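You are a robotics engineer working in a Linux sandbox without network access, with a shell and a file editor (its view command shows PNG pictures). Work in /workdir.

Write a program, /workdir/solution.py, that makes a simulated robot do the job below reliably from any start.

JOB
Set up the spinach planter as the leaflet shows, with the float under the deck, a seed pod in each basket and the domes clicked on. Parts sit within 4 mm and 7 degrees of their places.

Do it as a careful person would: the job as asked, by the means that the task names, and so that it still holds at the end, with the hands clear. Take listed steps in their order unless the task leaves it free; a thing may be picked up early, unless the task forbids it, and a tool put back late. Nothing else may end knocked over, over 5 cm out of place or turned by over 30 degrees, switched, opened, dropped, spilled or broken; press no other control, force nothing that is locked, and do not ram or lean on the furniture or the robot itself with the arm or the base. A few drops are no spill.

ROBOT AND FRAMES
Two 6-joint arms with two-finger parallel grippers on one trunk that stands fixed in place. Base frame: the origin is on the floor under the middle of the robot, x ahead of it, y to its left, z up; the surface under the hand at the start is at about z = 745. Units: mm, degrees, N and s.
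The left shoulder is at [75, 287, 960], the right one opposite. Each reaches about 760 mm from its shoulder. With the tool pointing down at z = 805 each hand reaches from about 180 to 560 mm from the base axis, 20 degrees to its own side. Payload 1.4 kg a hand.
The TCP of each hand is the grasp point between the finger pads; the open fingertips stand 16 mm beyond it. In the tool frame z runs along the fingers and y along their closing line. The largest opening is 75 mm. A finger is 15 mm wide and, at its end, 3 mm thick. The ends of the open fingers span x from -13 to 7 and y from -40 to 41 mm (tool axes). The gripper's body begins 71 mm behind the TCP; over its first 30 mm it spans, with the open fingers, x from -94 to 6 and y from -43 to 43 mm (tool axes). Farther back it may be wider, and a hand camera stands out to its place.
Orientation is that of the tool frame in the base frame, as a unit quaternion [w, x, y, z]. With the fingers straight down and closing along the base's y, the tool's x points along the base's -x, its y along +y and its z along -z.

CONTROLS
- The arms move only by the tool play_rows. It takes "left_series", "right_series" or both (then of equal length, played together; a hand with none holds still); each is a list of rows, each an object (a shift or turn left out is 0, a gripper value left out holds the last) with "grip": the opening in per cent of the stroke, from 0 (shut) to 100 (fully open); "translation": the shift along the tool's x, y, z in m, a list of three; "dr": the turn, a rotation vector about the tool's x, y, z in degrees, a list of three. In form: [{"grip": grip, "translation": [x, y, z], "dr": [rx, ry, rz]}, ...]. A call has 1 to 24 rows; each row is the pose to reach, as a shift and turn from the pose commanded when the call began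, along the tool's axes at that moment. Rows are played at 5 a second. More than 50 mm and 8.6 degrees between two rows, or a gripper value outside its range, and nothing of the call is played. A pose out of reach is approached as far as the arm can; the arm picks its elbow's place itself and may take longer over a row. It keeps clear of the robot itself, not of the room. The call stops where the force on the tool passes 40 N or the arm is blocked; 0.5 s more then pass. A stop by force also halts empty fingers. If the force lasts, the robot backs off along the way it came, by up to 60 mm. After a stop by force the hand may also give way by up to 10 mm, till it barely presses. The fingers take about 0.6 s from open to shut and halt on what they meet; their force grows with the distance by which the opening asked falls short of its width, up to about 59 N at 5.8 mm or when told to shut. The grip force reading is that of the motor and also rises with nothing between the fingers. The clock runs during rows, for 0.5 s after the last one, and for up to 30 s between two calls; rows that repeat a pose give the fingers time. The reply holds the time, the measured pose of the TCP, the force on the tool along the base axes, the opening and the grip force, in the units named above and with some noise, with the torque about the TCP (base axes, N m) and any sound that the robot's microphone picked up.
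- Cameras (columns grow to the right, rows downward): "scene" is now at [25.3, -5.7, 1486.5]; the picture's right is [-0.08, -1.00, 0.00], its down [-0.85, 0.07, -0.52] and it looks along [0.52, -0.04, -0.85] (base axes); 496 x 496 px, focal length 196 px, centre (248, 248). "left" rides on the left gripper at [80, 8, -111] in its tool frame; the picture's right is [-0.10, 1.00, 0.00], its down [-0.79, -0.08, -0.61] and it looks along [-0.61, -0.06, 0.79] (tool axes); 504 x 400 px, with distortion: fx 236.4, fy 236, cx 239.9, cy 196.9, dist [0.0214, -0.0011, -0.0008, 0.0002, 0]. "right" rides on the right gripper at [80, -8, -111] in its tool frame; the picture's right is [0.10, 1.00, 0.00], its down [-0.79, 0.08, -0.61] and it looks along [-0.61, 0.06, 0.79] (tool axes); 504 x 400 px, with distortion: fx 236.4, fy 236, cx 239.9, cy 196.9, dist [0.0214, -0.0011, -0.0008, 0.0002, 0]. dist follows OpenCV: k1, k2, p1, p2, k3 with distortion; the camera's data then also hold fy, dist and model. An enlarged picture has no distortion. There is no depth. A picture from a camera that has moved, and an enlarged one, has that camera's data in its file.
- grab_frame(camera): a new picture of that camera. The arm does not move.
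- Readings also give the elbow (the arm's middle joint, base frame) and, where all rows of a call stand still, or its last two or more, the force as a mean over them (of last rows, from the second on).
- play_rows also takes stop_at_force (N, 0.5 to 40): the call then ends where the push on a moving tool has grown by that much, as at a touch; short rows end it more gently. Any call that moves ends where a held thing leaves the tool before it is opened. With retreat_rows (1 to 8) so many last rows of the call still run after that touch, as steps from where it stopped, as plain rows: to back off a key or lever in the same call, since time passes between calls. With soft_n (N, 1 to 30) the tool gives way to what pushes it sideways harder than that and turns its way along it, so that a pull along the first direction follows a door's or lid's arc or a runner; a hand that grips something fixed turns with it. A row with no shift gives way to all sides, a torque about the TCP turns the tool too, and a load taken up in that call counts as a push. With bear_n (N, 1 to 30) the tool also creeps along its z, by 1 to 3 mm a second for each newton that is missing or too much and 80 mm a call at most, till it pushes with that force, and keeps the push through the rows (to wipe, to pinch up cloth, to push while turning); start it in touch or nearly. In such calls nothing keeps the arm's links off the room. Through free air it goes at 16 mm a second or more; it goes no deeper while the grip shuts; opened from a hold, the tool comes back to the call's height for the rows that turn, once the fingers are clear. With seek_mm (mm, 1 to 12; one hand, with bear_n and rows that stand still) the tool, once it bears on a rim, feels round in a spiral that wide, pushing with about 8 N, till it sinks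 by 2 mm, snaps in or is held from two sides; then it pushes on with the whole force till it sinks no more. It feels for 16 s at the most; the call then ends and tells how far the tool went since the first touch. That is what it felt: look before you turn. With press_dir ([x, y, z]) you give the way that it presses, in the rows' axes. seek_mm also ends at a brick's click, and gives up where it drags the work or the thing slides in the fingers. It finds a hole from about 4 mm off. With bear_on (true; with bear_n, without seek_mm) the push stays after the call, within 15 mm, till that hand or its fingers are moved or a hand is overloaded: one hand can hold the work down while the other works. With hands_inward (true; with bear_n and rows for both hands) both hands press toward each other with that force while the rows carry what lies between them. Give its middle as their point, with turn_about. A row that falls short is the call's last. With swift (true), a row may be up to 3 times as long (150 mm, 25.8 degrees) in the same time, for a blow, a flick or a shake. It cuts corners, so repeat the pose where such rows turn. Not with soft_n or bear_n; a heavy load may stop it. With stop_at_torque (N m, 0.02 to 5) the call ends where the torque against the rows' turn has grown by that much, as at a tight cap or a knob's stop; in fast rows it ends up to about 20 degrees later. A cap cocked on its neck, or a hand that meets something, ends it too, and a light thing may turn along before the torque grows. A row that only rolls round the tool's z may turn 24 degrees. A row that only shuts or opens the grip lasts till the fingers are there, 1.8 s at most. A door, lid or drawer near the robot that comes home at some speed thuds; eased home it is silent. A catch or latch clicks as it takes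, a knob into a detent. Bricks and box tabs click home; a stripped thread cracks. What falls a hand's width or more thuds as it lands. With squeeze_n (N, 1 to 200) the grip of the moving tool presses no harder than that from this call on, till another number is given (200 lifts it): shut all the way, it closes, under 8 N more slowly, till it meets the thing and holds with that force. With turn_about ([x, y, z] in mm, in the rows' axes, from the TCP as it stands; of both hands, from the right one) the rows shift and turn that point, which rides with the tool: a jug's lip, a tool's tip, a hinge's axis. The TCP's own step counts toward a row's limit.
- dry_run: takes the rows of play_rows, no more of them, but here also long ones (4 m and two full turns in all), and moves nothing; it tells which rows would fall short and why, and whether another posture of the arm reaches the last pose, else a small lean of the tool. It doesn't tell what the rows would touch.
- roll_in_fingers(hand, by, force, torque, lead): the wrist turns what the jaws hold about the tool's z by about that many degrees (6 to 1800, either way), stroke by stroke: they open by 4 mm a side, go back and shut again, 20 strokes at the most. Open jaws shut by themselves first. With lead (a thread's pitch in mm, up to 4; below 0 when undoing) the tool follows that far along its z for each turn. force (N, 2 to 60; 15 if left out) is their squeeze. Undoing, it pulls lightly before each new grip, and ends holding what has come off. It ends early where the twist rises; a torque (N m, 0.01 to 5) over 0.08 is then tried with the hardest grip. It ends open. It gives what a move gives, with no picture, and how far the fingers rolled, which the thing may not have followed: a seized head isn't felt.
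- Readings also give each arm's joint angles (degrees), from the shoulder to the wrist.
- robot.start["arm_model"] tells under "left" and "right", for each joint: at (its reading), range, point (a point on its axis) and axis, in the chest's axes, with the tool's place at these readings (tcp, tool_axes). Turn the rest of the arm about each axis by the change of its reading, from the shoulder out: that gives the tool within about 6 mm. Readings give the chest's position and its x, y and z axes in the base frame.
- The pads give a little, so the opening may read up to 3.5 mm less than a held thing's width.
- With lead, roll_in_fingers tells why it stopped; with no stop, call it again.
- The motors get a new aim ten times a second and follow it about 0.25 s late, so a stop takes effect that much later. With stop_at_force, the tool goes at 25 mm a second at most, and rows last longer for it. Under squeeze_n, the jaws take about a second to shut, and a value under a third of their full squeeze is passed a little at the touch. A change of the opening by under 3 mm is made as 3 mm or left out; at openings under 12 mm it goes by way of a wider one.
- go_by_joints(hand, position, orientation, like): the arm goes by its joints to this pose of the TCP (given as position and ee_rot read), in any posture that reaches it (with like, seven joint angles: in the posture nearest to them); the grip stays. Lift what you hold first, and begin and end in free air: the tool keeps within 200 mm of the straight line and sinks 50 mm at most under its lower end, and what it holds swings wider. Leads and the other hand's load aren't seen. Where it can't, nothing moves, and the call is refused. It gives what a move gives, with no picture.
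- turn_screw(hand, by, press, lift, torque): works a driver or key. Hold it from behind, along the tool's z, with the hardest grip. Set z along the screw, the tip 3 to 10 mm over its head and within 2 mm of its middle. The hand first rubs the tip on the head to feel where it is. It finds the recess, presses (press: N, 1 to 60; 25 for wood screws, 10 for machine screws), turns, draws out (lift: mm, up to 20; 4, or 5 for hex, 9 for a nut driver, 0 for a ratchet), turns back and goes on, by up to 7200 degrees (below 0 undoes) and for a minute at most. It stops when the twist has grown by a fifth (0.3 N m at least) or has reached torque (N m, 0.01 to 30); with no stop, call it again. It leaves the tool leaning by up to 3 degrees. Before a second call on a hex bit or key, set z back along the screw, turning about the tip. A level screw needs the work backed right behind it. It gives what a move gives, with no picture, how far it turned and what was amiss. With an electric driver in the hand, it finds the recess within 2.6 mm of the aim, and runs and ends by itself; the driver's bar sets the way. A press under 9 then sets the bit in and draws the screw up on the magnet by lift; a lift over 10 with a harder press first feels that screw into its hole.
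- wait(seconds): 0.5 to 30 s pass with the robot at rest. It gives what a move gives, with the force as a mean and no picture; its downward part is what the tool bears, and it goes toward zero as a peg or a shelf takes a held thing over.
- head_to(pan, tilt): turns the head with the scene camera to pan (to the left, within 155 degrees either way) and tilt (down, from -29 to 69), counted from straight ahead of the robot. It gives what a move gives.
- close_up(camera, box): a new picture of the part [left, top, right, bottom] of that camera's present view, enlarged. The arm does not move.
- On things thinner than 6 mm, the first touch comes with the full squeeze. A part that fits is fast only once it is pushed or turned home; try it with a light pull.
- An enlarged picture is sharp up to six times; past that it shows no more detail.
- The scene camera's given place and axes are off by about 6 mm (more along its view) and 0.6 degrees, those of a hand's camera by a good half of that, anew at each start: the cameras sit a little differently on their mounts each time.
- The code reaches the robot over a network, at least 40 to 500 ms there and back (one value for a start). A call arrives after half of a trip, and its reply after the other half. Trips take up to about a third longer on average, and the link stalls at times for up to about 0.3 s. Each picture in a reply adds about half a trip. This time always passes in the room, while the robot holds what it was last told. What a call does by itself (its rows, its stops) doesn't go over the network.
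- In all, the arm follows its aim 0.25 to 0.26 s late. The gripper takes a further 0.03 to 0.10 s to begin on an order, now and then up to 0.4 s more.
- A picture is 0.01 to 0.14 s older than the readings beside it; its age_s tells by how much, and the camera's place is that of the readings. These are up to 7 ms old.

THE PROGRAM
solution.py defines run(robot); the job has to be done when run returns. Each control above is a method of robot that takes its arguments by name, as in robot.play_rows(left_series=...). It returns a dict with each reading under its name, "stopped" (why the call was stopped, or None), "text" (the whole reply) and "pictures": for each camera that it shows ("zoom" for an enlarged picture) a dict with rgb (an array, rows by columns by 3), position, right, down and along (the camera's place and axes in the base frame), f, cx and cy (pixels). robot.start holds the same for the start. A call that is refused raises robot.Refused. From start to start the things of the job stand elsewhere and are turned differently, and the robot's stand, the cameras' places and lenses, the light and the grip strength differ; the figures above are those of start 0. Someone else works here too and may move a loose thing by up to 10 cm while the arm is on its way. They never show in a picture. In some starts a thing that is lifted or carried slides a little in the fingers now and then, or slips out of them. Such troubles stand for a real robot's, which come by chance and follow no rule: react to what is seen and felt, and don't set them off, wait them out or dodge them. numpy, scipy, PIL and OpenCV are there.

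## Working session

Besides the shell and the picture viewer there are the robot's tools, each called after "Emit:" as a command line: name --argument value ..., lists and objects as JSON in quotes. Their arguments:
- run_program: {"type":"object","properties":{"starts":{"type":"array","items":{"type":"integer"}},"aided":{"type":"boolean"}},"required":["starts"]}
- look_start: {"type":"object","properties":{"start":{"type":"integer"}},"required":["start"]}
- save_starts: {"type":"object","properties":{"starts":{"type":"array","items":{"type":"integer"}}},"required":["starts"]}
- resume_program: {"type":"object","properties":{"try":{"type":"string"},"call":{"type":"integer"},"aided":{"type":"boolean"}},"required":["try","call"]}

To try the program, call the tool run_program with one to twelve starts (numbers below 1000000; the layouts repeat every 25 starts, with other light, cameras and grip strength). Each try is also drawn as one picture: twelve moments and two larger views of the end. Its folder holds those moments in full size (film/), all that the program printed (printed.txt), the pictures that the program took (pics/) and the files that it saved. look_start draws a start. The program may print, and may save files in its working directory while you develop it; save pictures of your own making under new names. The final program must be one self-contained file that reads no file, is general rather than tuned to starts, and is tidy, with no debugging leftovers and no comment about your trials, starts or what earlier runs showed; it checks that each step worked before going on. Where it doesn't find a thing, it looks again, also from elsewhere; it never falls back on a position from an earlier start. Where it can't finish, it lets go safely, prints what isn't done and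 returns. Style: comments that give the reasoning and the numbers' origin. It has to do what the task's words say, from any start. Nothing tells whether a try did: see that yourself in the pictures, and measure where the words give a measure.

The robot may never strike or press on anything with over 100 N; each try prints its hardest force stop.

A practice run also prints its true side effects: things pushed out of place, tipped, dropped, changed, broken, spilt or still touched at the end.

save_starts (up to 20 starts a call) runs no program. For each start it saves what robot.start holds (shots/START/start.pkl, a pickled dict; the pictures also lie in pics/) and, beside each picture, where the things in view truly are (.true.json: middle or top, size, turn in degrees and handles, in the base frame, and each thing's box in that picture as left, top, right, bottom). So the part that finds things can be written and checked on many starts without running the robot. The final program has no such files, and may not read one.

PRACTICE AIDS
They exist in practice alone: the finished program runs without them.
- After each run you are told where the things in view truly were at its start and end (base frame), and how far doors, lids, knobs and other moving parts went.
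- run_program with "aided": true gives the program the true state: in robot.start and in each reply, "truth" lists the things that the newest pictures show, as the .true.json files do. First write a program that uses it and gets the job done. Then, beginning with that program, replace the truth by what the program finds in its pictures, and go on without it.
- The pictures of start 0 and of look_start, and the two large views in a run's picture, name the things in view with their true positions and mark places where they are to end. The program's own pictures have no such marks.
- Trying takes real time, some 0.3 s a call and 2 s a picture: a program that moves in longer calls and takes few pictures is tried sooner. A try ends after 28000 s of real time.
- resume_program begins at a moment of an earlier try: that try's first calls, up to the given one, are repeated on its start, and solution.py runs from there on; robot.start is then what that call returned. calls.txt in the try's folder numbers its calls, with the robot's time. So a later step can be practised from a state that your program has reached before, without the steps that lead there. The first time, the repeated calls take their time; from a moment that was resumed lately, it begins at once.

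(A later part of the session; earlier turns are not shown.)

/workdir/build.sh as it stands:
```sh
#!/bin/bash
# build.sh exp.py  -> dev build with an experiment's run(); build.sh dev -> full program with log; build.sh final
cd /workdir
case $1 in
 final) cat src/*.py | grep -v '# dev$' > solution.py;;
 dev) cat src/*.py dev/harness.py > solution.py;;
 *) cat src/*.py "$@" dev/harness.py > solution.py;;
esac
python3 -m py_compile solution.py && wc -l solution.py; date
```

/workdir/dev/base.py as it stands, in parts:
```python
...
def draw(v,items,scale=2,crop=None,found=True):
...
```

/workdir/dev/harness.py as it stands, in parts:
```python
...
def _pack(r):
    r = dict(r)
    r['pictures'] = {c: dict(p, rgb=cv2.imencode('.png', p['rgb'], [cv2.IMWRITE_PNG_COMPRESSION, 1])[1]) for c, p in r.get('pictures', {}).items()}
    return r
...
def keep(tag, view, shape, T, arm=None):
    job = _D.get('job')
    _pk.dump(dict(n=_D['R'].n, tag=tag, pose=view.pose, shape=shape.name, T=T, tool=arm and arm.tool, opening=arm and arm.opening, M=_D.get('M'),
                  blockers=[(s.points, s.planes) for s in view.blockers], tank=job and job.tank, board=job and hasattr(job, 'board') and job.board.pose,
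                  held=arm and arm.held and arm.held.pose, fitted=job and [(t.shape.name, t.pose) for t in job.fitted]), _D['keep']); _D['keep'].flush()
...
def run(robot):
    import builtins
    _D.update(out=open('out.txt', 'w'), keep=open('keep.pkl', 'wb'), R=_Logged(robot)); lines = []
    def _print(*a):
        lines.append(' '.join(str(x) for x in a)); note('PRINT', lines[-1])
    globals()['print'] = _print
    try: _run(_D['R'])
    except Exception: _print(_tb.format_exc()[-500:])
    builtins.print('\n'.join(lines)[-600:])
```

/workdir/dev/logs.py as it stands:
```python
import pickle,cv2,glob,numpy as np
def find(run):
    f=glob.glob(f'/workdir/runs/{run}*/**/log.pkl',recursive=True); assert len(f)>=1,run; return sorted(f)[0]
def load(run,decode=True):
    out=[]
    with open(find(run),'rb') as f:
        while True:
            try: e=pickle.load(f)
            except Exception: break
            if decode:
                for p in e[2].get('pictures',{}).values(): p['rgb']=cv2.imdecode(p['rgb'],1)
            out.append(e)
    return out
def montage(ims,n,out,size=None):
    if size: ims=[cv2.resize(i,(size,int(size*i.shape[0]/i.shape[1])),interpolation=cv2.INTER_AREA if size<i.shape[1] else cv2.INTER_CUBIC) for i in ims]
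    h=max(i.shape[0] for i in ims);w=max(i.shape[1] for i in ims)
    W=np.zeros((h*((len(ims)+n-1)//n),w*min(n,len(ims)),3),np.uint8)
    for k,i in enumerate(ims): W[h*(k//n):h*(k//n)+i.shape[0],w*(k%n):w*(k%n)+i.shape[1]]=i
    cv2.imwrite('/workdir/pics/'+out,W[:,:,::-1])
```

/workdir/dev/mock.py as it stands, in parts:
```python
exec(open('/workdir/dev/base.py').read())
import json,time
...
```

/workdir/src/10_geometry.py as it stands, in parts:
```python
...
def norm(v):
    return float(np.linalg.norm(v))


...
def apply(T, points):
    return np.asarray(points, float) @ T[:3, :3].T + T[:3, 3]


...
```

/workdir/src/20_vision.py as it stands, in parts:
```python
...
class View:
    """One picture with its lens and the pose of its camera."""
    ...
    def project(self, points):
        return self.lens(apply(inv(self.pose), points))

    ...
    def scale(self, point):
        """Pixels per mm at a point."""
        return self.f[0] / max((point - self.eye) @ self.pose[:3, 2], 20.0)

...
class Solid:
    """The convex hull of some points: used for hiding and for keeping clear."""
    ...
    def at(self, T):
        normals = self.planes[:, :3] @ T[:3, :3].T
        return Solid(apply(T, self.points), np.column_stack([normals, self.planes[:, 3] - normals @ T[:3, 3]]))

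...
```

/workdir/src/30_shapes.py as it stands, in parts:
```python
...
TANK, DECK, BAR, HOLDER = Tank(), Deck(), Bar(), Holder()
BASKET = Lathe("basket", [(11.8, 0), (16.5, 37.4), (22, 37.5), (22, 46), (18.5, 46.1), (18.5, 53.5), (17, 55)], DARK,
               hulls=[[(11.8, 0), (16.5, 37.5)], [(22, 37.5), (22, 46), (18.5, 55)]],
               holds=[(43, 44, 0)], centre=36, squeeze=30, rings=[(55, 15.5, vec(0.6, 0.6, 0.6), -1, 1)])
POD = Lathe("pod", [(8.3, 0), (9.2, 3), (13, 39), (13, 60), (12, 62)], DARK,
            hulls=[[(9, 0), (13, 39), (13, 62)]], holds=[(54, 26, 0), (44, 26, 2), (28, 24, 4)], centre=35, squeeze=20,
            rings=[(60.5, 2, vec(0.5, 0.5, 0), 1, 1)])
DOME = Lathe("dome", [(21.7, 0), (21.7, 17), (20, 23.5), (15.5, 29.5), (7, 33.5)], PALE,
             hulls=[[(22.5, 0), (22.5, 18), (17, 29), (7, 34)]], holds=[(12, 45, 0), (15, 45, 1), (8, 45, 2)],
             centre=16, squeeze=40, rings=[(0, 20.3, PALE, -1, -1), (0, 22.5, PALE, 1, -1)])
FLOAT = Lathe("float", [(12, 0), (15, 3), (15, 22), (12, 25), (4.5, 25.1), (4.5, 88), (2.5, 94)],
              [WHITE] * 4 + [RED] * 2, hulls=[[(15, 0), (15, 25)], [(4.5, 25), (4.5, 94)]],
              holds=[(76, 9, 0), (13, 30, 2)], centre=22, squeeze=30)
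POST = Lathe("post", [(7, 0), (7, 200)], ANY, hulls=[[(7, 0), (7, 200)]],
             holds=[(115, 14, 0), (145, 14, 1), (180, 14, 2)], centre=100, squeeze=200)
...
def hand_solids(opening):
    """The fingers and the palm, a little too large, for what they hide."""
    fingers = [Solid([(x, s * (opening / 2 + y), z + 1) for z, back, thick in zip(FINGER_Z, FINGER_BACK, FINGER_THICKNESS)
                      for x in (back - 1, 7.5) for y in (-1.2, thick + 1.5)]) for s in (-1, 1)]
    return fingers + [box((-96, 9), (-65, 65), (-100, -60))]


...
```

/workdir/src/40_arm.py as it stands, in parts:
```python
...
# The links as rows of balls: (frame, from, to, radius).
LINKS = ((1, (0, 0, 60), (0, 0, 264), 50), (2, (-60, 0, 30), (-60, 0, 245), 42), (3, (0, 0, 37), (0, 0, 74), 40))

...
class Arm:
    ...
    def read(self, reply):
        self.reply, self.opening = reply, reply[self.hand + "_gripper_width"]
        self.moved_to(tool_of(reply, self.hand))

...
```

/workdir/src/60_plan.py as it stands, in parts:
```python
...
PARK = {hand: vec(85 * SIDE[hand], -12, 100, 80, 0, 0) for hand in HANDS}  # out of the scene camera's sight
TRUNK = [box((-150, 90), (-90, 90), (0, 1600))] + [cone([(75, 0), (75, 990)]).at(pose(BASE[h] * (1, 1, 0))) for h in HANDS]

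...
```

```bash
cd /workdir && sed -i 's/LINKS = ((1, (0, 0, 60), (0, 0, 264), 50)/LINKS = ((1, (0, 0, 150), (0, 0, 264), 50)/' src/40_arm.py && sed -i 's/cone(\[(75, 0), (75, 990)\])/cone([(60, 0), (60, 990)])/' src/60_plan.py && python3 dev/mock.py 0 10 | cut -c1-200
```

```text
layout 0 [366. -30. 757.]
   float plan right 1.7 [ 438. -433.  767.] q [-25.  39.  87.  53.   0.  61.] 29 0.5
   deck plan right 5.2 [466. -30. 775.] q [ 36.  62.  54.  61.  -4. -54.] 71 0.6
   basket plan left 3.3 [419. 388. 781.] q [ 23.  42.  94.  49.   8. -58.] 64 1.4
   basket plan left 2.5 [437. 196. 793.] q [ -9.  37.  96.  46.   0. -77.] 64 0.8
   basket plan left 2.5 [343. 195. 793.] q [-14.  24. 119.  38.   0. -57.] 64 1.0
   basket plan left 2.5 [373. 297. 793.] q [  6.  25. 116.  39.  -0. -60.] 64 1.0
   pod plan left 4.5 [279. 240. 780.] q [  1.  15. 135.  35.   9. -60.] 46 1.6
   pod plan left 3.8 [339. 361. 780.] q [ 17.  23. 120.  37.  -0. -36.] 46 2.1
   pod plan left 4.1 [572. 224. 792.] q [  -1.   58.   58.   61.   10. -106.] 46 2.3
   pod plan left 5.0 [608. 366. 780.] q [  6.  66.  42.  54. -11. -30.] 46 2.6
   dome plan right 4.1 [ 325. -444.  761.] q [-38.  37. 111.  40.  -6.  43.] 65 2.1
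   dome plan right 3.3 [ 432. -291.  773.] q [ -4.  39. 101.  40.   0.  64.] 65 1.4
   dome plan right 3.3 [ 326. -339.  773.] q [-15.  23. 127.  30.   0.  44.] 65 1.4
   post plan right 2.4 [ 566. -278.  857.] q [10. 38. 82. 34. 32. 48.] 34 0.2
   post plan right 1.3 [ 566. -352.  857.] q [-17.  50.  63.  63. -19. 104.] 34 0.7
   light bar plan left 7.4 [580.  -3. 786.] q [-26.  72.  38.  46.  28.  61.] 62 0.2
170 1348
layout 10 [366.  20. 757.]
   float plan right 1.6 [ 499. -298.  779.] q [-5. 44. 77. 59.  0. 81.] 29 0.7
   deck plan left 5.2 [466.  20. 775.] q [-37.  64.  50.  63.   4.  53.] 71 0.6
   basket plan left 2.7 [422. 281. 793.] q [ -9.  32. 105.  43.   0.  73.] 64 1.0
   basket plan left 2.6 [418. 364. 793.] q [  4.  30. 109.  41.  -0.  95.] 64 1.2
   basket plan left 2.5 [316. 335. 793.] q [  4.  19. 126.  35.  -0.  26.] 64 1.3
   basket plan left 2.6 [542. 431. 781.] q [ 20.  61.  55.  64.  -0. -91.] 64 1.3
   pod plan left 3.9 [487. 392. 792.] q [ 15.  52.  67.  61.  -0. -31.] 46 2.5
   pod plan left 4.2 [578. 291. 792.] q [   7.   58.   58.   61.   10. -106.] 46 2.9
   pod plan left 5.1 [614. 370. 792.] q [ 7. 66. 40. 54. -3. -7.] 46 2.7
   pod plan left 5.5 [636. 308. 780.] q [ -1.  60.  56.  35. -12. -22.] 46 1.9
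   dome plan right 4.8 [ 385. -387.  761.] q [-12.  28. 122.  23.  19.  68.] 65 1.9
   dome plan right 3.9 [ 410. -260.  773.] q [ -3.  41. 100.  45.  -8.  55.] 65 2.3
   dome plan right 3.4 [ 517. -385.  761.] q [-15.  58.  67.  54.   0.  68.] 65 1.0
   post plan right 2.5 [ 566. -228.  857.] q [17. 50. 60. 59. 39. 73.] 34 0.2
   post plan right 1.7 [ 566. -302.  857.] q [-11.  46.  70.  57. -19. 110.] 34 0.6
   light bar plan left 3.8 [561.  20. 786.] q [-22.  70.  43.  50.  37.  62.] 68 0.1
170 1432
```

```bash
cd /workdir && ./build.sh dev
```

```text
1690 solution.py
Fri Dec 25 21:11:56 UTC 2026
```

Emit:
run_program --starts '[0,10]' --aided true

```text
start 0: the program ran to its end; ended at 244 s after 123 calls; force stops 0; side effects: sp basket3 is still touched; picture: runs/012_start0/film.png
truly, at the start (base frame, mm): water float middle [438.0, -433.0, 792.0], turned 54.0 degrees; planter deck middle [466.0, -30.0, 775.0], turned -90.0 degrees; net basket middle [419.0, 388.0, 772.0], turned 54.0 degrees; spinach seed pod middle [572.0, 224.0, 788.0], turned -98.0 degrees; net basket middle [373.0, 297.0, 784.0], turned 168.0 degrees; spinach seed pod middle [608.0, 366.0, 776.0], turned -117.0 degrees; net basket middle [343.0, 195.0, 784.0], turned -90.0 degrees; spinach seed pod middle [339.0, 361.0, 776.0], turned -12.0 degrees; net basket middle [437.0, 196.0, 784.0], turned 77.0 degrees; spinach seed pod middle [279.0, 240.0, 776.0], turned -165.0 degrees; lamp post middle [566.0, -278.0, 857.0], turned -90.0 degrees; lamp post middle [566.0, -352.0, 857.0], turned -90.0 degrees; grow light bar middle [580.0, -3.0, 776.0], turned 89.0 degrees; grow dome middle [432.0, -291.0, 774.0], turned 20.0 degrees; grow dome middle [325.0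, -444.0, 762.0], turned 106.0 degrees; grow dome middle [326.0, -339.0, 774.0], turned 171.0 degrees
truly, at the end (base frame, mm): water float middle [366.0, -146.0, 808.0], turned 55.0 degrees; planter deck middle [365.0, -30.0, 827.0], turned -90.0 degrees; net basket middle [366.0, -92.0, 822.0], turned 18.0 degrees; spinach seed pod middle [572.0, 224.0, 788.0], turned -98.0 degrees; net basket middle [373.0, 297.0, 784.0], turned 168.0 degrees; net basket middle [378.0, 204.0, 785.0], turned -112.0 degrees; spinach seed pod middle [339.0, 361.0, 776.0], turned -12.0 degrees; net basket middle [364.0, -36.0, 822.0], turned 75.0 degrees; spinach seed pod middle [279.0, 240.0, 776.0], turned -165.0 degrees; lamp post middle [566.0, -278.0, 857.0], turned -90.0 degrees; lamp post middle [566.0, -352.0, 857.0], turned -90.0 degrees; grow light bar middle [580.0, -3.0, 776.0], turned 89.0 degrees; grow dome middle [432.0, -291.0, 774.0], turned 20.0 degrees; grow dome middle [325.0, -444.0, 762.0], turned 106.0 degrees; grow dome middle [326.0, -339.0, 774.0], turned 171.0 degrees; grow dome middle [507.0, -354.0, 774.0], turned 115.0 degrees
Traceback (most recent call last):
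  File "solution.py", line 1688, in run
    try: _run(_D['R'])
         ~~~~^^^^^^^^^
  File "solution.py", line 1620, in run
    job.place(job.pick(seat), seat)
              ~~~~~~~~^^^^^^
  File "solution.py", line 1539, in pick
    raise Trouble(f"the fingers closed to {arm.opening:.0f} mm on the {seat.shape.name}")
<run_path>.Trouble: the fingers closed to 0 mm on the basket

start 10: the program ran to its end; ended at 379 s after 186 calls; force stops 0; side effects: none; picture: runs/012_start10/film.png
truly, at the start (base frame, mm): water float middle [499.0, -298.0, 804.0], turned 15.0 degrees; planter deck middle [466.0, 20.0, 775.0], turned -90.0 degrees; net basket middle [422.0, 281.0, 784.0], turned -169.0 degrees; spinach seed pod middle [614.0, 370.0, 788.0], turned -56.0 degrees; net basket middle [542.0, 431.0, 772.0], turned 109.0 degrees; spinach seed pod middle [578.0, 291.0, 788.0], turned -12.0 degrees; net basket middle [418.0, 364.0, 784.0], turned -5.0 degrees; spinach seed pod middle [636.0, 308.0, 776.0], turned 116.0 degrees; net basket middle [316.0, 335.0, 784.0], turned 138.0 degrees; spinach seed pod middle [487.0, 392.0, 788.0], turned 1.0 degrees; lamp post middle [566.0, -228.0, 857.0], turned -90.0 degrees; lamp post middle [566.0, -302.0, 857.0], turned -90.0 degrees; grow light bar middle [561.0, 20.0, 776.0], turned -90.0 degrees; grow dome middle [517.0, -385.0, 762.0], turned 38.0 degrees; grow dome middle [385.0, -387.0, 762.0], turned 177.0 degrees; grow dome middle [410.0, -260.0, 774.0], turned 75.0 degrees
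truly, at the end (base frame, mm): water float middle [366.0, -94.0, 808.0], turned 44.0 degrees; planter deck middle [367.0, 21.0, 827.0], turned -90.0 degrees; net basket middle [367.0, -40.0, 822.0], turned 149.0 degrees; spinach seed pod middle [649.0, 383.0, 757.0], turned -71.0 degrees; net basket middle [366.0, 129.0, 822.0], turned 15.0 degrees; spinach seed pod middle [367.0, 16.0, 830.0], turned -64.0 degrees; net basket middle [368.0, 17.0, 822.0], turned -8.0 degrees; spinach seed pod middle [636.0, 308.0, 776.0], turned 116.0 degrees; net basket middle [366.0, 73.0, 822.0], turned 70.0 degrees; spinach seed pod middle [367.0, -40.0, 830.0], turned 13.0 degrees; lamp post middle [566.0, -228.0, 857.0], turned -90.0 degrees; lamp post middle [566.0, -302.0, 857.0], turned -90.0 degrees; grow light bar middle [561.0, 20.0, 776.0], turned -90.0 degrees; grow dome middle [517.0, -385.0, 762.0], turned 38.0 degrees; grow dome middle [385.0, -387.0, 762.0], turned 177.0 degrees; grow dome middle [410.0, -260.0, 774.0], turned 75.0 degrees
Traceback (most recent call last):
  File "solution.py", line 1688, in run
    try: _run(_D['R'])
         ~~~~^^^^^^^^^
  File "solution.py", line 1620, in run
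    job.place(job.pick(seat), seat)
              ~~~~~~~~^^^^^^
  File "solution.py", line 1539, in pick
    raise Trouble(f"the fingers closed to {arm.opening:.0f} mm on the {seat.shape.name}")
<run_path>.Trouble: the fingers closed to 0 mm on the pod
```

```bash
cd /workdir; grep -v settle runs/012_start0/out.txt | cut -c1-210
```

```text
[7] deck 1.0 168 [466.4 -37.1 767.4]
[7] light bar 0.7608695652173914 140 [581.2 -11.  757. ]
[10] holder 0.852760736196319 139 [ 564.8 -324.   756.8] tank [366.2 -36.3 757. ]
[10] survey 0.96 dome@[ 324. -346.  773.] tilt 0 ERR [-0.2 -1.2 -0.5] true tilt 0
[10] survey 0.96 dome@[ 507. -363.  774.] tilt 0 ERR [ 76.3 -65.3  -0.1] true tilt 0
[10] survey 0.94 dome@[ 322. -452.  762.] tilt 1 ERR [-0.2 -1.9 -0.1] true tilt 0
[10] survey 0.92 basket@[376. 293. 784.] tilt 1 ERR [1.  2.  0.4] true tilt 0
[10] survey 0.91 pod@[281. 235. 776.] tilt 0 ERR [ 0.   1.1 -0. ] true tilt 0
[10] survey 0.91 pod@[343. 357. 775.] tilt 1 ERR [ 1.   2.3 -1.2] true tilt 0
[10] survey 0.91 pod@[612. 360. 776.] tilt 0 ERR [ 1.5  1.6 -0.2] true tilt 0
[10] survey 0.88 basket@[345. 190. 784.] tilt 1 ERR [0.5 1.2 0.4] true tilt 0
[10] survey 0.88 basket@[423. 383. 772.] tilt 0 ERR [1.  1.9 0.3] true tilt 0
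[10] survey 0.87 pod@[575. 217. 788.] tilt 1 ERR [ 1.6  1.1 -0.1] true tilt 0
[10] survey 0.87 dome@[ 431. -299.  773.] tilt 0 ERR [ 0.7 -1.3 -0.6] true tilt 0
[10] survey 0.87 basket@[440. 190. 784.] tilt 0 ERR [1.2 1.1 0.4] true tilt 0
[10] survey 0.77 float@[ 435. -441.  792.] tilt 0 ERR [-0.4 -1.2 -0. ] true tilt 0
[12] calib left 371 0.9 [ 2.3 20.8 -6.7  2.3  2.4 -0.9]
[14] calib left 306 0.75 [-8.8 -8.4  5.4 -0.4  0.1 -0.3]
[16] calib left 341 0.88 [2.  0.9 0.4 0.3 0.1 0.2]
[18] calib left 306 0.97 [ 0.3 -1.2 -0.  -0.1 -0.  -0.1]
[20] calib left 261 0.81 [-0.5  0.2  0.8 -0.  -0.1 -0. ]
[23] calib left 326 0.86 [ 0.5  0.  -0.1  0.  -0.1  0.1]
[25] calib left 306 0.81 [-0.5  0.2 -0.4 -0.1  0.1 -0.1]
[25] [ -0.3   0.4   0.4  -3.8  -0.6  -1.3 -12.   -1.3   5.   -0.3  -0.8  -0.2   6.8   0.1  -3.   -0.1   0.4  -0.    0.    0.    0.4   0.3]
[29] calib right 364 0.9 [-3.9  9.   1.9  1.8  2.3 -0.9]
[31] calib right 343 0.8 [-4.1  0.4 -1.9 -0.6  0.3 -0.1]
[33] calib right 291 0.9 [-0.8 -1.4 -1.5 -0.2  0.3  0.2]
[35] calib right 293 0.99 [ 0.3  1.1 -0.   0.1  0.   0.2]
[39] calib right 357 0.91 [-0.5  1.2  0.8  0.  -0.   0.2]
[41] calib right 267 0.79 [-0.6  0.8  0.3 -0.1 -0.   0. ]
[44] calib right 386 0.84 [-0.7  0.  -0.1 -0.  -0.  -0.1]
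[44] [-0.1  0.7  0.4 -1.3  1.7 -1.9 -6.3  1.3  3.9 -0.1 -1.  -0.1  3.4 -0.9 -1.1  0.  -0.2 -0.   0.   0.   0.4  0.2]
[44] ===== float
[44] plan right 1.9 [ 435.4 -441.   767. ] q [-20.  46.  76.  59.  -2.  -3.] 29
[46] again 0.85 [-1.2 -1.1 -0.3] float@[ 435. -442.  792.] tilt 1 ERR [-0.9 -2.2 -0.3] true tilt 0
[46] plan right 1.8 [ 434.2 -442.1  766.7] q [-20.  47.  74.  61.  -1.  -2.] 29
[48] grip [ 1.4  0.5  0.3 -0.1 -0.1  0.1] width 7.5 44.2 moved [-0.3  0.4 -0.3 -0.1  0.  -0.3]
[49] lift [-0.4 -1.  -0.7  0.6 -0.2 -0.4] [0.2, -1.1, -1.5]
[50] held 0.86 49 [ 0.  -1.  -0.3 -0.1 -0.3 -0.1] float@[ 432. -441.  808.] tilt 1 ERR [-1.5 -1.5  0.2] true tilt 0
[52] held 0.82 47 [-0.3 -0.3  0.5  0.1 -0.3 -0. ] float@[ 364. -148.  886.] tilt 0 ERR [ 0.9  0.  -0.1] true tilt 0
[52] tank 0.85 176 [ 1.  -0.2 -0.5 -0.  -0.  -0.1] tank@[367. -37. 791.] tilt 0
[52] place q [22. 25. 87. 69. -3. 39.] drop 4.0 open 24
[53] at 70.0 [ 0.1 -0.9 -0.1 -0.1 -0.3 -0.1]
[54] at 16 [-0.  -1.1 -0.8 -0.1 -0.1  0. ]
[55] in [-1.2 -1.5 -1.8 -0.   0.3 -0.2] [-1.3, 0.4, 0.2]
[56] held 0.62 36 [ 0.1  0.3 -0.8 -0.6 -0.  -0. ] float@[ 365. -153.  811.] tilt 1 ERR [-0.1 -0.5 -0.1] true tilt 0
[59] tank 0.87 176 [ 0.4 -0.6 -0.2 -0.   0.  -0. ] tank@[367. -37. 792.] tilt 0
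[59] placed 0.83 75 [-1.  -0.4 -0.4  0.5  0.8 -0. ] TRUE (array([   0., -116.,   51.]), 0, None, [])
[59] ===== deck
[59] plan right 6.3 [466.4 -37.1 775.4] q [ 35.  62.  53.  63.  -7. -53.] 71
[61] again deck 1.0 165 [-0.1 -1.1 -0.1 -0.1  0.  -0.1] deck@[466. -38. 775.] tilt 0 ERR [ 0.  -1.1  0.2] true tilt 0
[61] plan right 5.4 [466.2 -38.1 775.2] q [ 35.  62.  54.  62.  -6. -53.] 71
[63] grip [-0.6  1.7  0.7  0.1 -0.1 -0.1] width 56.5 59.2 moved [-0.2  0.  -0.6 -0.1  0.2  0.1]
[64] lift [-0.4 -1.5  0.3 -0.1  0.3 -0.4] [2.4, 3.2, -2.3]
[65] held 0.87 99 [-1.9 -1.1 -1.1 -0.2  0.1 -0. ] deck@[467. -40. 792.] tilt 1 ERR [ 0.4 -1.5  1.9] true tilt 1
[67] held 0.74 84 [ 0.  -0.   0.4  0.3 -0.1 -0. ] deck@[367. -41. 878.] tilt 1 ERR [ 0.3 -1.4  1.8] true tilt 0
[67] tank 1.0 14 [ 0.5 -0.   0.  -0.   0.  -0.3] tank@[367. -37. 792.] tilt 0
[67] place q [ 42.  34.  79.  63.  -6. -45.] drop 10.0 open 74
[71] at 44.0 [-0.2 -0.2 -0.5 -0.1 -0.5 -0.1]
[78] at 15.0 [ 0.1 -0.6  0.5  0.3  0.1  0. ]
[79] held 0.87 99 [-0.  -0.  -0.2 -0.1  0.2  0. ] deck@[366. -39. 839.] tilt 0 ERR [ 0.3 -0.4  1.7] true tilt 0
[79] tank 1.0 30 [-0.1  0.   0.4 -0.   0.  -0. ] tank@[367. -37. 792.] tilt 0
[80] in [ 1.6  1.2  2.9  0.3 -0.3 -0.1] [-1.1, -0.8, 0.3]
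[81] held 0.84 96 [ 0.  0. -0.  0. -0.  0.] deck@[368. -37. 836.] tilt 0 ERR [-0.2 -0.3  1.3] true tilt 0
[84] tank 0.71 129 [ 0.6  0.2  0.6  0.   0.1 -0. ] tank@[367. -37. 793.] tilt 0
[84] placed 0.79 131 [-1.3 -0.8  5.2 -0.2  0.8 -0.1] TRUE (array([-1.,  0., 70.]), 0, None, [])
[84] ===== basket
[84] plan left 4.9 [422.9 383.3 780.8] q [ 27.  48.  88.  57.  18. -61.] 64
[88] again 0.98 [-2.5  0.5  1. ] basket@[420. 384. 773.] tilt 0 ERR [-1.5  2.5  1.3] true tilt 0
[88] plan left 4.1 [420.4 383.8 781.8] q [ 27.  47.  88.  57.  18. -61.] 64
[90] grip [-0.8  0.2  0.1  0.1  0.3 -0.1] width 42.5 28.8 moved [-0.7 -1.1 -3.5 -0.3  0.1  0.3]
[91] lift [-0.4 -0.7 -0.7  0.5  0.3  0.4] [-0.4, -0.1, -1.7]
[92] held 0.54 37 [-2.2 -0.  -2.7  0.3 -1.7  0.1] basket@[420. 384. 795.] tilt 2 ERR [-1.5  3.1 -0.1] true tilt 0
[94] held 0.75 47 [-0.3  0.1 -0.9  0.  -0.6 -0. ] basket@[366. -98. 880.] tilt 1 ERR [-0.2 -0.2  2.2] true tilt 1
[94] tank 0.82 88 [-2.2 -1.1  0.8 -0.1 -0.1 -0. ] tank@[365. -38. 793.] tilt 0
[94] place q [-40.  51.  57.  72.  23. -99.] drop 9.0 open 60
[96] at 41.5 [-0.6  1.4 -0.8  0.3  0.  -0.1]
[97] in [-0.3  0.5  0.1  0.1 -0.2 -0.1] [-0.4, -0.3, 0.9]
[98] held 0.86 58 [ 1.8  0.1 -0.8 -0.   1.6 -0. ] basket@[ 363. -100.  838.] tilt 2 ERR [-1.1 -0.8  2.9] true tilt 2
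[101] tank 0.88 127 [-1.  -1.1  1.1 -0.1 -0.  -0.1] tank@[366. -38. 793.] tilt 0
[101] placed 0.95 80 [ 0.2 -1.  -1.9 -1.1  0.8  0. ] TRUE (array([  0., -62.,  65.]), 0, None, [])
[101] ===== basket
[101] plan left 3.3 [439.9 190.3 792.9] q [ -6.  47.  83.  59.  10. -64.] 64
[103] again 0.94 [-1.6  1.   0.4] basket@[438. 192. 785.] tilt 2 ERR [-0.2  2.4  0.8] true tilt 0
[103] plan left 3.2 [438.3 191.4 793.3] q [ -6.  44.  87.  56.   8. -66.] 64
[105] grip [-0.2  0.6 -0.3 -0.   0.  -0.1] width 41.8 28.9 moved [-1.3  0.4 -1.7  0.1  0.1  0.1]
[106] lift [-0.4 -0.9 -0.3  0.2 -0.3 -0.4] [-0.8, 0.4, -0.7]
[107] held 0.52 31 [ 0.4  1.1  1.  -1.2  1.6 -0.2] basket@[438. 192. 804.] tilt 1 ERR [-0.5  2.8 -1.4] true tilt 0
[109] held 0.72 44 [-0.8 -0.1  3.3  0.4 -1.2  0.1] basket@[364. -44. 877.] tilt 1 ERR [-0.1  0.4  0.5] true tilt 1
[109] tank 0.93 87 [-1.6  0.5  1.9 -0.1 -0.1  0.2] tank@[364. -37. 794.] tilt 0
[109] place q [-39.  41.  68.  71.   9. -97.] drop 5.0 open 58
[111] at 41.5 [ 0.3  0.7 -0.3  0.1  0.  -0.2]
[112] in [-0.1  1.2 -0.  -0.1 -0.   0.4] [0.5, -0.5, 0.7]
[113] held 0.71 46 [-0.9 -0.2 -1.1  0.2 -1.4  0. ] basket@[364. -42. 835.] tilt 1 ERR [-0.3  1.   0.5] true tilt 1
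[116] tank 0.82 89 [-0.3  0.3  0.9 -0.1 -0.   0.1] tank@[366. -37. 793.] tilt 0
[116] placed 0.91 78 [-0.4 -0.6 -1.5 -1.2  0.4  0. ] TRUE (array([-2., -6., 65.]), 0, None, [])
[116] ===== basket
[116] plan left 2.7 [345.1 190.1 792.9] q [-13.  27. 115.  43.   1. -57.] 64
[118] again 0.88 [-0.2  1.   0.6] basket@[345. 191. 785.] tilt 1 ERR [0.2 2.2 1. ] true tilt 0
[118] plan left 2.6 [344.9 191.1 793.5] q [-13.  27. 114.  43.   1. -57.] 64
[123] grip [-1.6 -2.1  3.3 -0.3  0.1 -0.1] width 0.0 45.2 moved [-4.8  3.1 -6.   1.1  1.1 -0. ]
[123] PRINT Traceback (most recent call last):
  File "solution.py", line 1688, in run
    try: _run(_D['R'])
         ~~~~^^^^^^^^^
  File "solution.py", line 1620, in run
    job.place(job.pick(seat), seat)
              ~~~~~~~~^^^^^^
  File "solution.py", line 1539, in pick
    raise Trouble(f"the fingers closed to {arm.opening:.0f} mm on the {seat.shape.name}")
<run_path>.Trouble: the fingers closed to 0 mm on the basket
```

```bash
cd /workdir && grep -v settle runs/012_start10/out.txt | grep -v -e calib -e survey | cut -c1-170 | awk 'NR>17' | grep -v -e "\] tank" -e "\] lift" | tail -75 | head -67; grep -A12 "again 0.88" runs/012_start0/out.txt | grep settle; tail -8 runs/012_start0/calls.txt | cut -c1-200
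```

```text
[99] plan left 2.7 [422.6 365.  796. ] q [  3.  28. 110.  40.  -0.  95.] 64
[104] grip [-0.6 -0.7 -0.8  0.6 -0.1 -0.3] width 42.4 27.0 moved [-0.4 -0.5  0.1 -0.2  0.  -0.1]
[106] held 0.72 53 [-0.8  0.   1.9 -0.2  0.7  0. ] basket@[422. 364. 806.] tilt 1 ERR [-2.   0.3  1.6] true tilt 1
[108] held 0.69 52 [-1.4 -0.2  0.4  0.2 -1.7  0. ] basket@[365.  13. 878.] tilt 2 ERR [ 0.4 -0.9 -0.3] true tilt 2
[108] place q [-48.  39.  69.  69.   2.  45.] drop 9.0 open 59
[109] at 41.5 [-1.4  1.1 -0.1  0.1  0.2  0. ]
[110] in [-0.7  0.6  1.2  0.1 -0.1 -0.1] [-0.1, -0.5, 1.4]
[111] held 0.64 42 [-5.2  0.5 -0.9 -0.2 -6.9 -0. ] basket@[368.  14. 837.] tilt 7 ERR [ 0.4 -3.5  0.4] true tilt 0
[114] placed 0.92 88 [-1.1  1.5 -0.4 -0.1  0.8 -0. ] TRUE (array([-1., -4., 65.]), 0, None, [])
[114] ===== basket
[114] plan left 2.9 [322.5 337.9 792.8] q [ 10.  19. 125.  35.   0.  -4.] 64
[116] again 0.89 [-0.9 -1.7  3.2] basket@[322. 336. 788.] tilt 2 ERR [0.3 0.7 3.5] true tilt 0
[116] plan left 2.8 [321.6 336.3 796. ] q [  9.  16. 128.  32.  -0.  -3.] 64
[118] grip [-0.4 -0.1 -0.9  0.1  0.  -0.4] width 42.4 26.4 moved [-1.   0.3 -1.4  0.1  0.2 -0.1]
[120] held 0.61 49 [ 0.4 -0.2  0.8  0.1  2.4  0. ] basket@[323. 336. 808.] tilt 0 ERR [0.7 1.1 0.9] true tilt 0
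[122] held 0.63 53 [-0.4 -0.   0.2  0.2  1.  -0. ] basket@[368.  73. 879.] tilt 1 ERR [-0.6 -1.7 -0. ] true tilt 0
[122] place q [-39.  30.  83.  62.   2.  23.] drop 9.0 open 59
[123] at 41.5 [-0.4  1.3 -1.   0.4  0.3 -0. ]
[124] in [-0.7  0.1  0.7  0.1 -0.   0.2] [0.2, 0.9, 1.6]
[125] held 0.51 43 [-1.1  2.3  0.5 -2.1 -1.5  0. ] basket@[368.  73. 836.] tilt 3 ERR [ 1.5 -1.3 -1. ] true tilt 1
[128] placed 0.87 82 [ 1.2 -3.3 -2.4 -3.4 -1.5  0. ] TRUE (array([-1., 53., 65.]), 0, None, [])
[128] ===== basket
[128] plan left 3.7 [549.5 431.7 780.9] q [ 16.  60.  56.  53.  -2. -12.] 64
[130] again 0.77 [-0.3  0.6  0.4] basket@[549. 432. 773.] tilt 1 ERR [0.6 2.6 0.7] true tilt 0
[130] plan left 3.6 [549.2 432.2 781.2] q [ 16.  61.  55.  54.  -3. -12.] 64
[135] grip [-1.2 -1.1  0.6 -0.4  0.4 -0.2] width 42.0 26.3 moved [-0.4 -0.1 -0.3 -0.   0.1  0.1]
[137] held 0.71 60 [-0.4 -0.2 -1.2  0.   0.6  0. ] basket@[549. 433. 790.] tilt 2 ERR [1.2 2.3 1.9] true tilt 0
[140] held 0.85 76 [-2.5  0.3  1.5 -0.2 -2.9  0. ] basket@[368. 130. 877.] tilt 3 ERR [ 1.  -2.2 -0.6] true tilt 2
[140] place q [-30.  16. 103.  50.   6.  32.] drop 9.0 open 59
[141] at 41.5 [-0.8  0.4 -1.2 -0.   0.1 -0.3]
[142] in [-0.6  0.5  0.5 -0.1 -0.   0. ] [-0.2, 0.3, 2.0]
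[143] held 0.54 49 [-0.   1.3  1.4 -1.   0.4  0.1] basket@[368. 129. 836.] tilt 1 ERR [ 1.2 -2.4 -2.2] true tilt 1
[146] placed 0.73 68 [ 1.8 -3.3 -2.9 -5.4 -2.7  0. ] TRUE (array([ -1., 109.,  65.]), 0, None, [])
[146] ===== pod
[146] plan left 4.4 [497.4 395.6 791.7] q [ 15.  51.  69.  56.   0. -15.] 46
[148] again 0.96 [-4.4 -2.6  0.1] pod@[493. 393. 788.] tilt 1 ERR [-0.1  1.8 -0.1] true tilt 0
[148] plan left 4.1 [493.  393.  791.9] q [ 14.  53.  65.  61.  -0. -14.] 46
[150] grip [-0.3 -1.  -0.2  0.1 -0.1 -0.3] width 24.6 16.3 moved [-0.6 -0.1 -2.9  0.2  0.3 -0.1]
[152] held 0.85 47 [-0.8 -0.  -2.7 -0.1  0.3  0. ] pod@[494. 393. 806.] tilt 2 ERR [ 0.5  2.3 -0.1] true tilt 1
[154] held 0.67 36 [ 7.   2.9 -0.6 -2.8  7.4  0.2] pod@[362. -44. 897.] tilt 9 ERR [-1.2 -1.   0.4] true tilt 1
[154] place q [-44.  43.  57.  78.   1. -87.] drop 17.0 open 42
[160] at 57 [-0.6  0.3 -1.6  0.2  0.  -0.2]
[161] in [-1.   2.   1.   0.4  0.1  0.1] [-0.8, 1.4, 1.4]
[162] held 0.35 19 [ 3.6  0.4 -1.8 -0.7  2.8  0.2] pod@[367. -41. 852.] tilt 3 ERR [-2.2 -1.7  0.2] true tilt 9
[165] placed 0.44 45 [ 0.4 -0.   2.1  2.1 -0.1  0. ] TRUE (array([  1., -60.,  73.]), 0, None, [])
[165] ===== pod
[165] plan left 4.4 [584.5 290.6 791.9] q [  7.  59.  56.  61.  10. -96.] 46
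[167] again 0.99 [-0.9  0.2 -0.2] pod@[584. 291. 788.] tilt 0 ERR [ 0.3  1.4 -0.3] true tilt 0
[167] plan left 4.2 [583.6 290.8 791.7] q [  7.  59.  56.  62.  10. -96.] 46
[170] grip [-1.  -0.2  0.4  0.5  0.1  0.1] width 24.6 16.8 moved [-0.2  0.5 -3.   0.2  0.   0.2]
[172] held 0.91 58 [ 1.4 -0.6 -2.6  0.6  1.6  0.1] pod@[582. 291. 805.] tilt 1 ERR [ 0.4  2.7 -0.3] true tilt 0
[174] held 0.6 38 [10.   3.2  1.2 -2.8  7.9 -0.2] pod@[365.  10. 902.] tilt 8 ERR [-1.9 -3.5  1.7] true tilt 1
[174] place q [-35.  30.  79.  68.   9. -92.] drop 17.0 open 42
[175] at 57 [-0.3  0.7 -1.3  0.3  0.1  0. ]
[176] in [ -8.4 -13.3   7.2  -2.6   1.8  -0.5] [-0.2, -1.0, 4.1]
[177] held 0.39 25 [-7.4  1.7 -0.9 -2.2 -8.2 -0.4] pod@[363.   6. 857.] tilt 6 ERR [-3.7 -4.1 -2.2] true tilt 27
[180] placed 0.4 40 [-1.9 -3.3  2.4 -6.4  3.   0. ] TRUE (array([ 1., -4., 73.]), 0, None, [])
[180] ===== pod
[180] plan left 5.7 [632.3 376.6 779.3] q [  4.  67.  42.  52. -25. -51.] 46
[182] again 0.97 [-11.3  -4.8  12.5] pod@[621. 372. 788.] tilt 2 ERR [ 1.   3.6 -0.2] true tilt 0
[182] plan left 5.4 [621.  371.7 791.8] q [ 8. 66. 40. 54. -2. -6.] 46
[184] again 0.68 [ 13.9  -1.1 -11.5] pod@[635. 371. 776.] tilt 1 ERR [ 15.    2.5 -11.7] true tilt 0
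[184] plan left 5.8 [634.9 370.6 780.3] q [  5.  58.  60.  33. -12. -20.] 46
[186] grip [-0.6 -0.1  1.4 -0.1  0.1  0.2] width 0.0 42.5 moved [ 4.7  0.3  0.9 -0.1 -0.7 -0.4]
[186] PRINT Traceback (most recent call last):
  File "solution.py", line 1688, in run
    try: _run(_D['R'])
[120] settle [ 1.3  2.6 -3.7  0.5 -0.  -0.1] [ 0.   0.6  0.  -0.5 -0.9  0. ] [ 0.   0.   0.   0.  -0.3  0.1]
[121] settle [ 1.4  1.7 -3.4  0.2 -0.   0. ] [ 0.   0.5  0.  -0.6 -0.6  0. ] [ 0.  0. -0.  0.  0. -0.]
[122] settle [ 1.4  1.7 -3.4  0.2 -0.  -0. ] [ 0.   0.5  0.  -0.6 -0.6  0. ] [ 0.   0.1 -0.  -0.   0.2  0.1]
116 230.4 s grab_frame
117 233.3 s play_rows
118 233.5 s close_up
119 237.2 s play_rows
120 238.1 s play_rows
121 238.9 s play_rows
122 239.8 s play_rows
123 243.4 s play_rows
```

View /workdir/runs/012_start10/film.png

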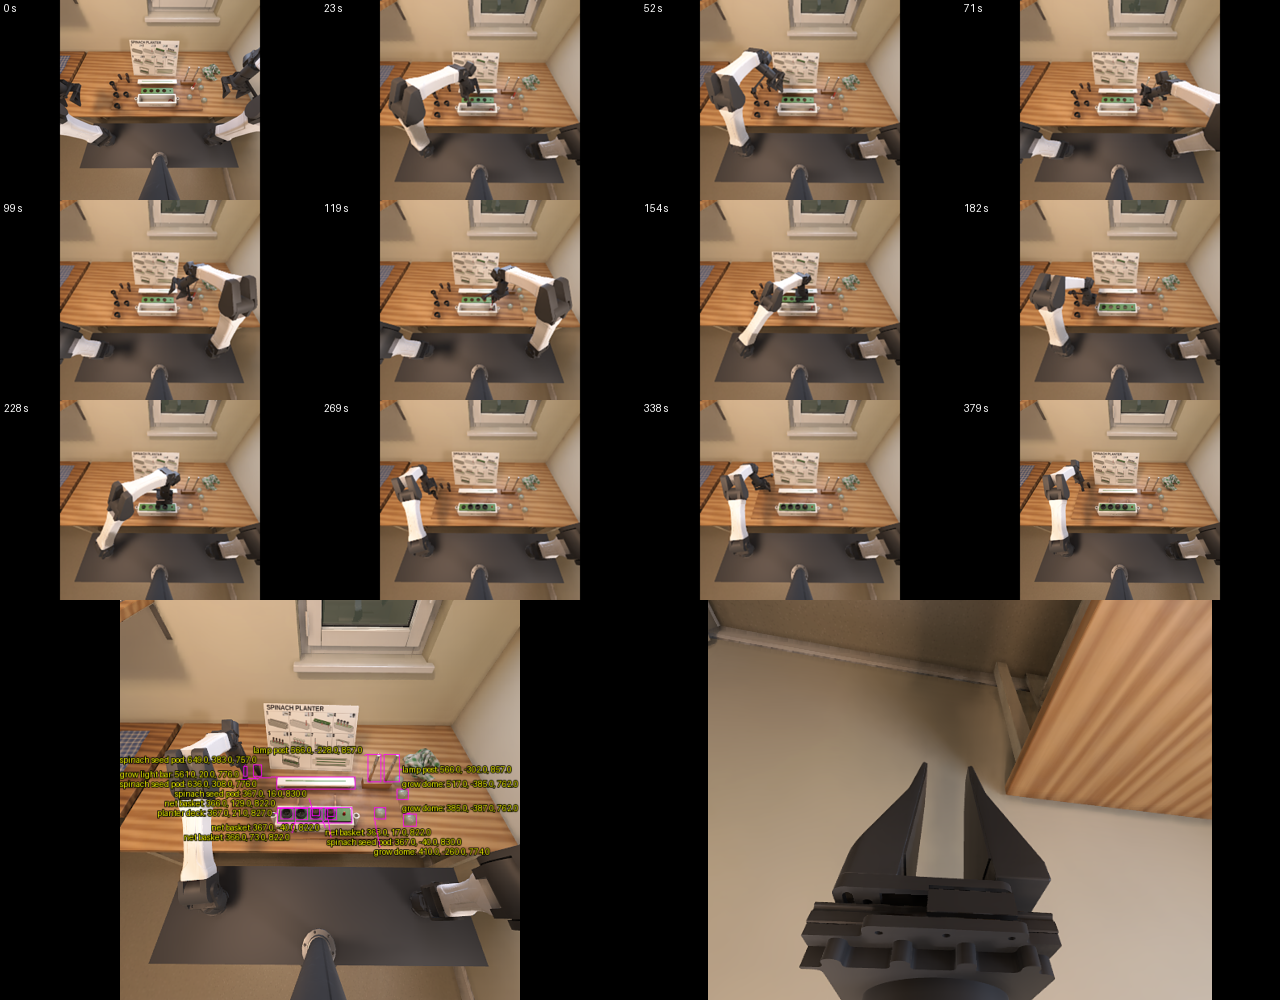

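```bash
cd /workdir && cat > dev/kept.py <<'E'
exec(open('/workdir/dev/base.py').read())
SHAPES={s.name:s for s in (TANK,DECK,BAR,HOLDER,BASKET,POD,DOME,FLOAT,POST)}
NAMES={'net basket':'basket','spinach seed pod':'pod','grow dome':'dome','water float':'float','lamp post':'post','planter deck':'deck','grow light bar':'light bar'}
def kept(run,tags=None,shapes=None):
    L=load(run,False); K=[]
    with open(find(run).replace('log.pkl','keep.pkl'),'rb') as f:
        while True:
            try: k=pickle.load(f)
            except Exception: break
            if (tags and k['tag'] not in tags) or (shapes and k['shape'] not in shapes): continue
            n=k['n']
            while not L[n][2].get('pictures'): n-=1
            p=dict(list(L[n][2]['pictures'].values())[0]); p['rgb']=cv2.imdecode(p['rgb'],1)
            v=k['v']=View(p); v.pose=k['pose']; v.blockers=[Solid(*b) for b in k['blockers']]; k['shape']=SHAPES[k['shape']]; k['truth']=L[n][2].get('truth'); k['run']=run
            if k['tool'] is not None: v.fingers=[s.at(k['tool']) for s in hand_solids(k['opening'])]
            K.append(k)
    return K
def true_centre(k,T=None):
    sh=k['shape']; T=k['T'] if T is None else T
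    c=apply(T,(0,0,{TANK:35,DECK:8,BAR:19}.get(sh) or sh.height/2)); ts=[t for t in k['truth'] or [] if NAMES.get(t['name'])==sh.name]
    if not ts: return c*np.nan,np.nan
    t=min(ts,key=lambda t:norm(apply(k['M'],t['centre'])-c)); return c-apply(k['M'],t['centre']),t['tilt']
def tile(k,T=None,size=300,mm=110,mark=True):
    v=k['v']; T=k['T'] if T is None else T; c=apply(T,k['shape'].middle); s=size/(mm*v.scale(c))
    im=draw(v,[(k['shape'],T)] if mark else [],s); at=(v.project(c)+.5)*s
    im=cv2.getRectSubPix(im,(size,size),tuple(float(round(x)) for x in np.clip(at,0,v.size*s))); cv2.putText(im,'%s %d'%(k['tag'],k['n']),(2,12),0,0.45,(255,255,0)); return im
E
cat > dev/t2.py <<'E'
exec(open('/workdir/dev/kept.py').read())
K=kept('012_start10',('held','placed'),('basket','pod'))
ims=[tile(k,size=280) for k in K[-16:]]
for i in ims: i[:]=(255*(i/255.)**0.6).astype(np.uint8)
montage(ims,4,'a.png')
E
python3 dev/t2.py
```

```text
(no output)
```

View /workdir/pics/a.png

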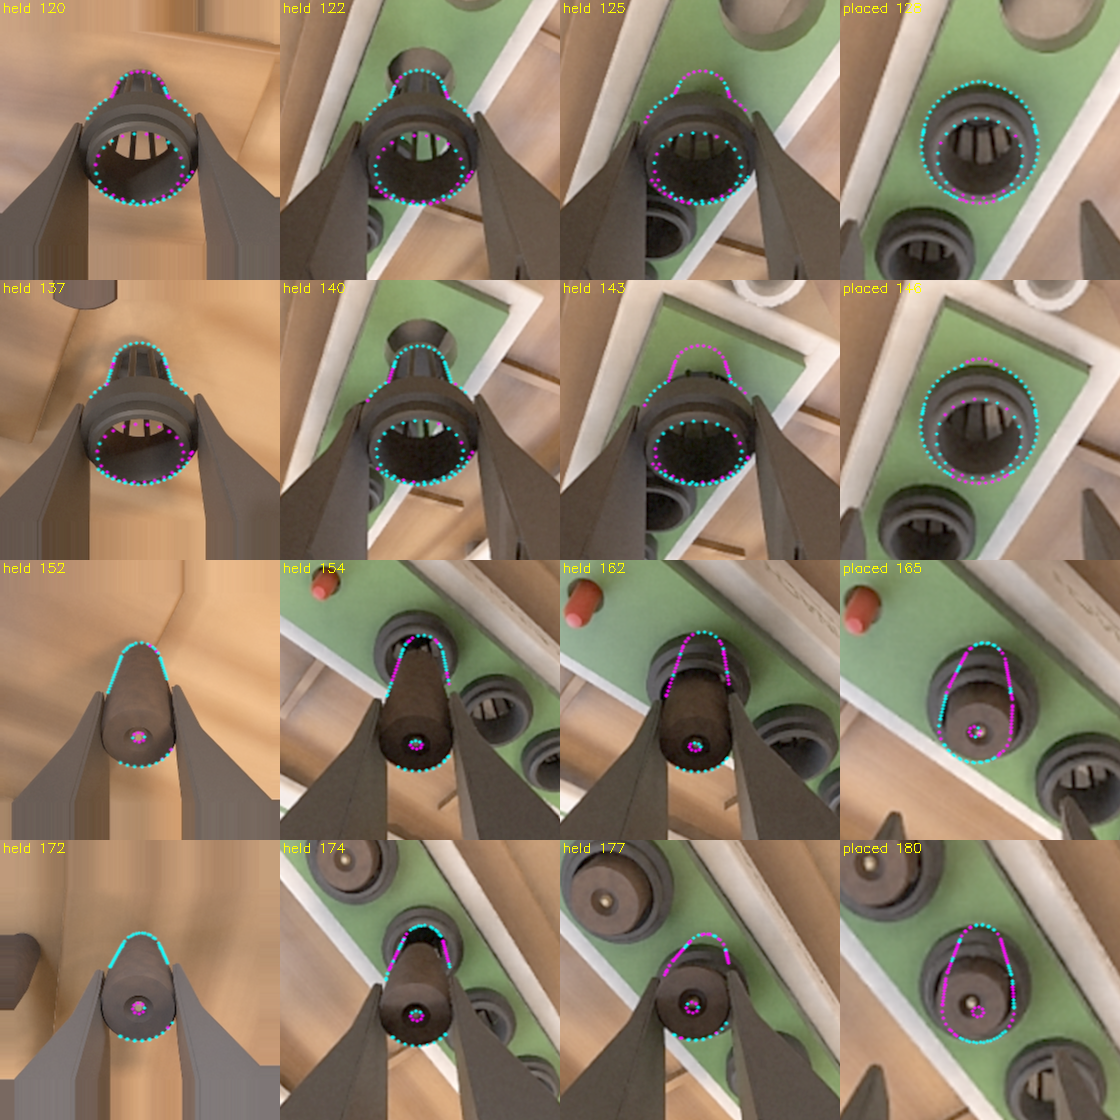

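```bash
cd /workdir && cat > dev/t2.py <<'E'
exec(open('/workdir/dev/kept.py').read())
K=kept('012_start0'); D={(k['tag'],k['n']):k for k in K}
ims=[]
for key in (('tank',59),('held',67),('placed',84),('tank',94)):
    k=D[key]; it=[(k['shape'],k['T'])]
    if key[1] in (67,84): it.append((TANK,D['tank',key[1]]['T']))
    ims.append(draw(k['v'],it,1.6))
montage(ims,2,'a.png')
E
python3 dev/t2.py
```

```text
(no output)
```

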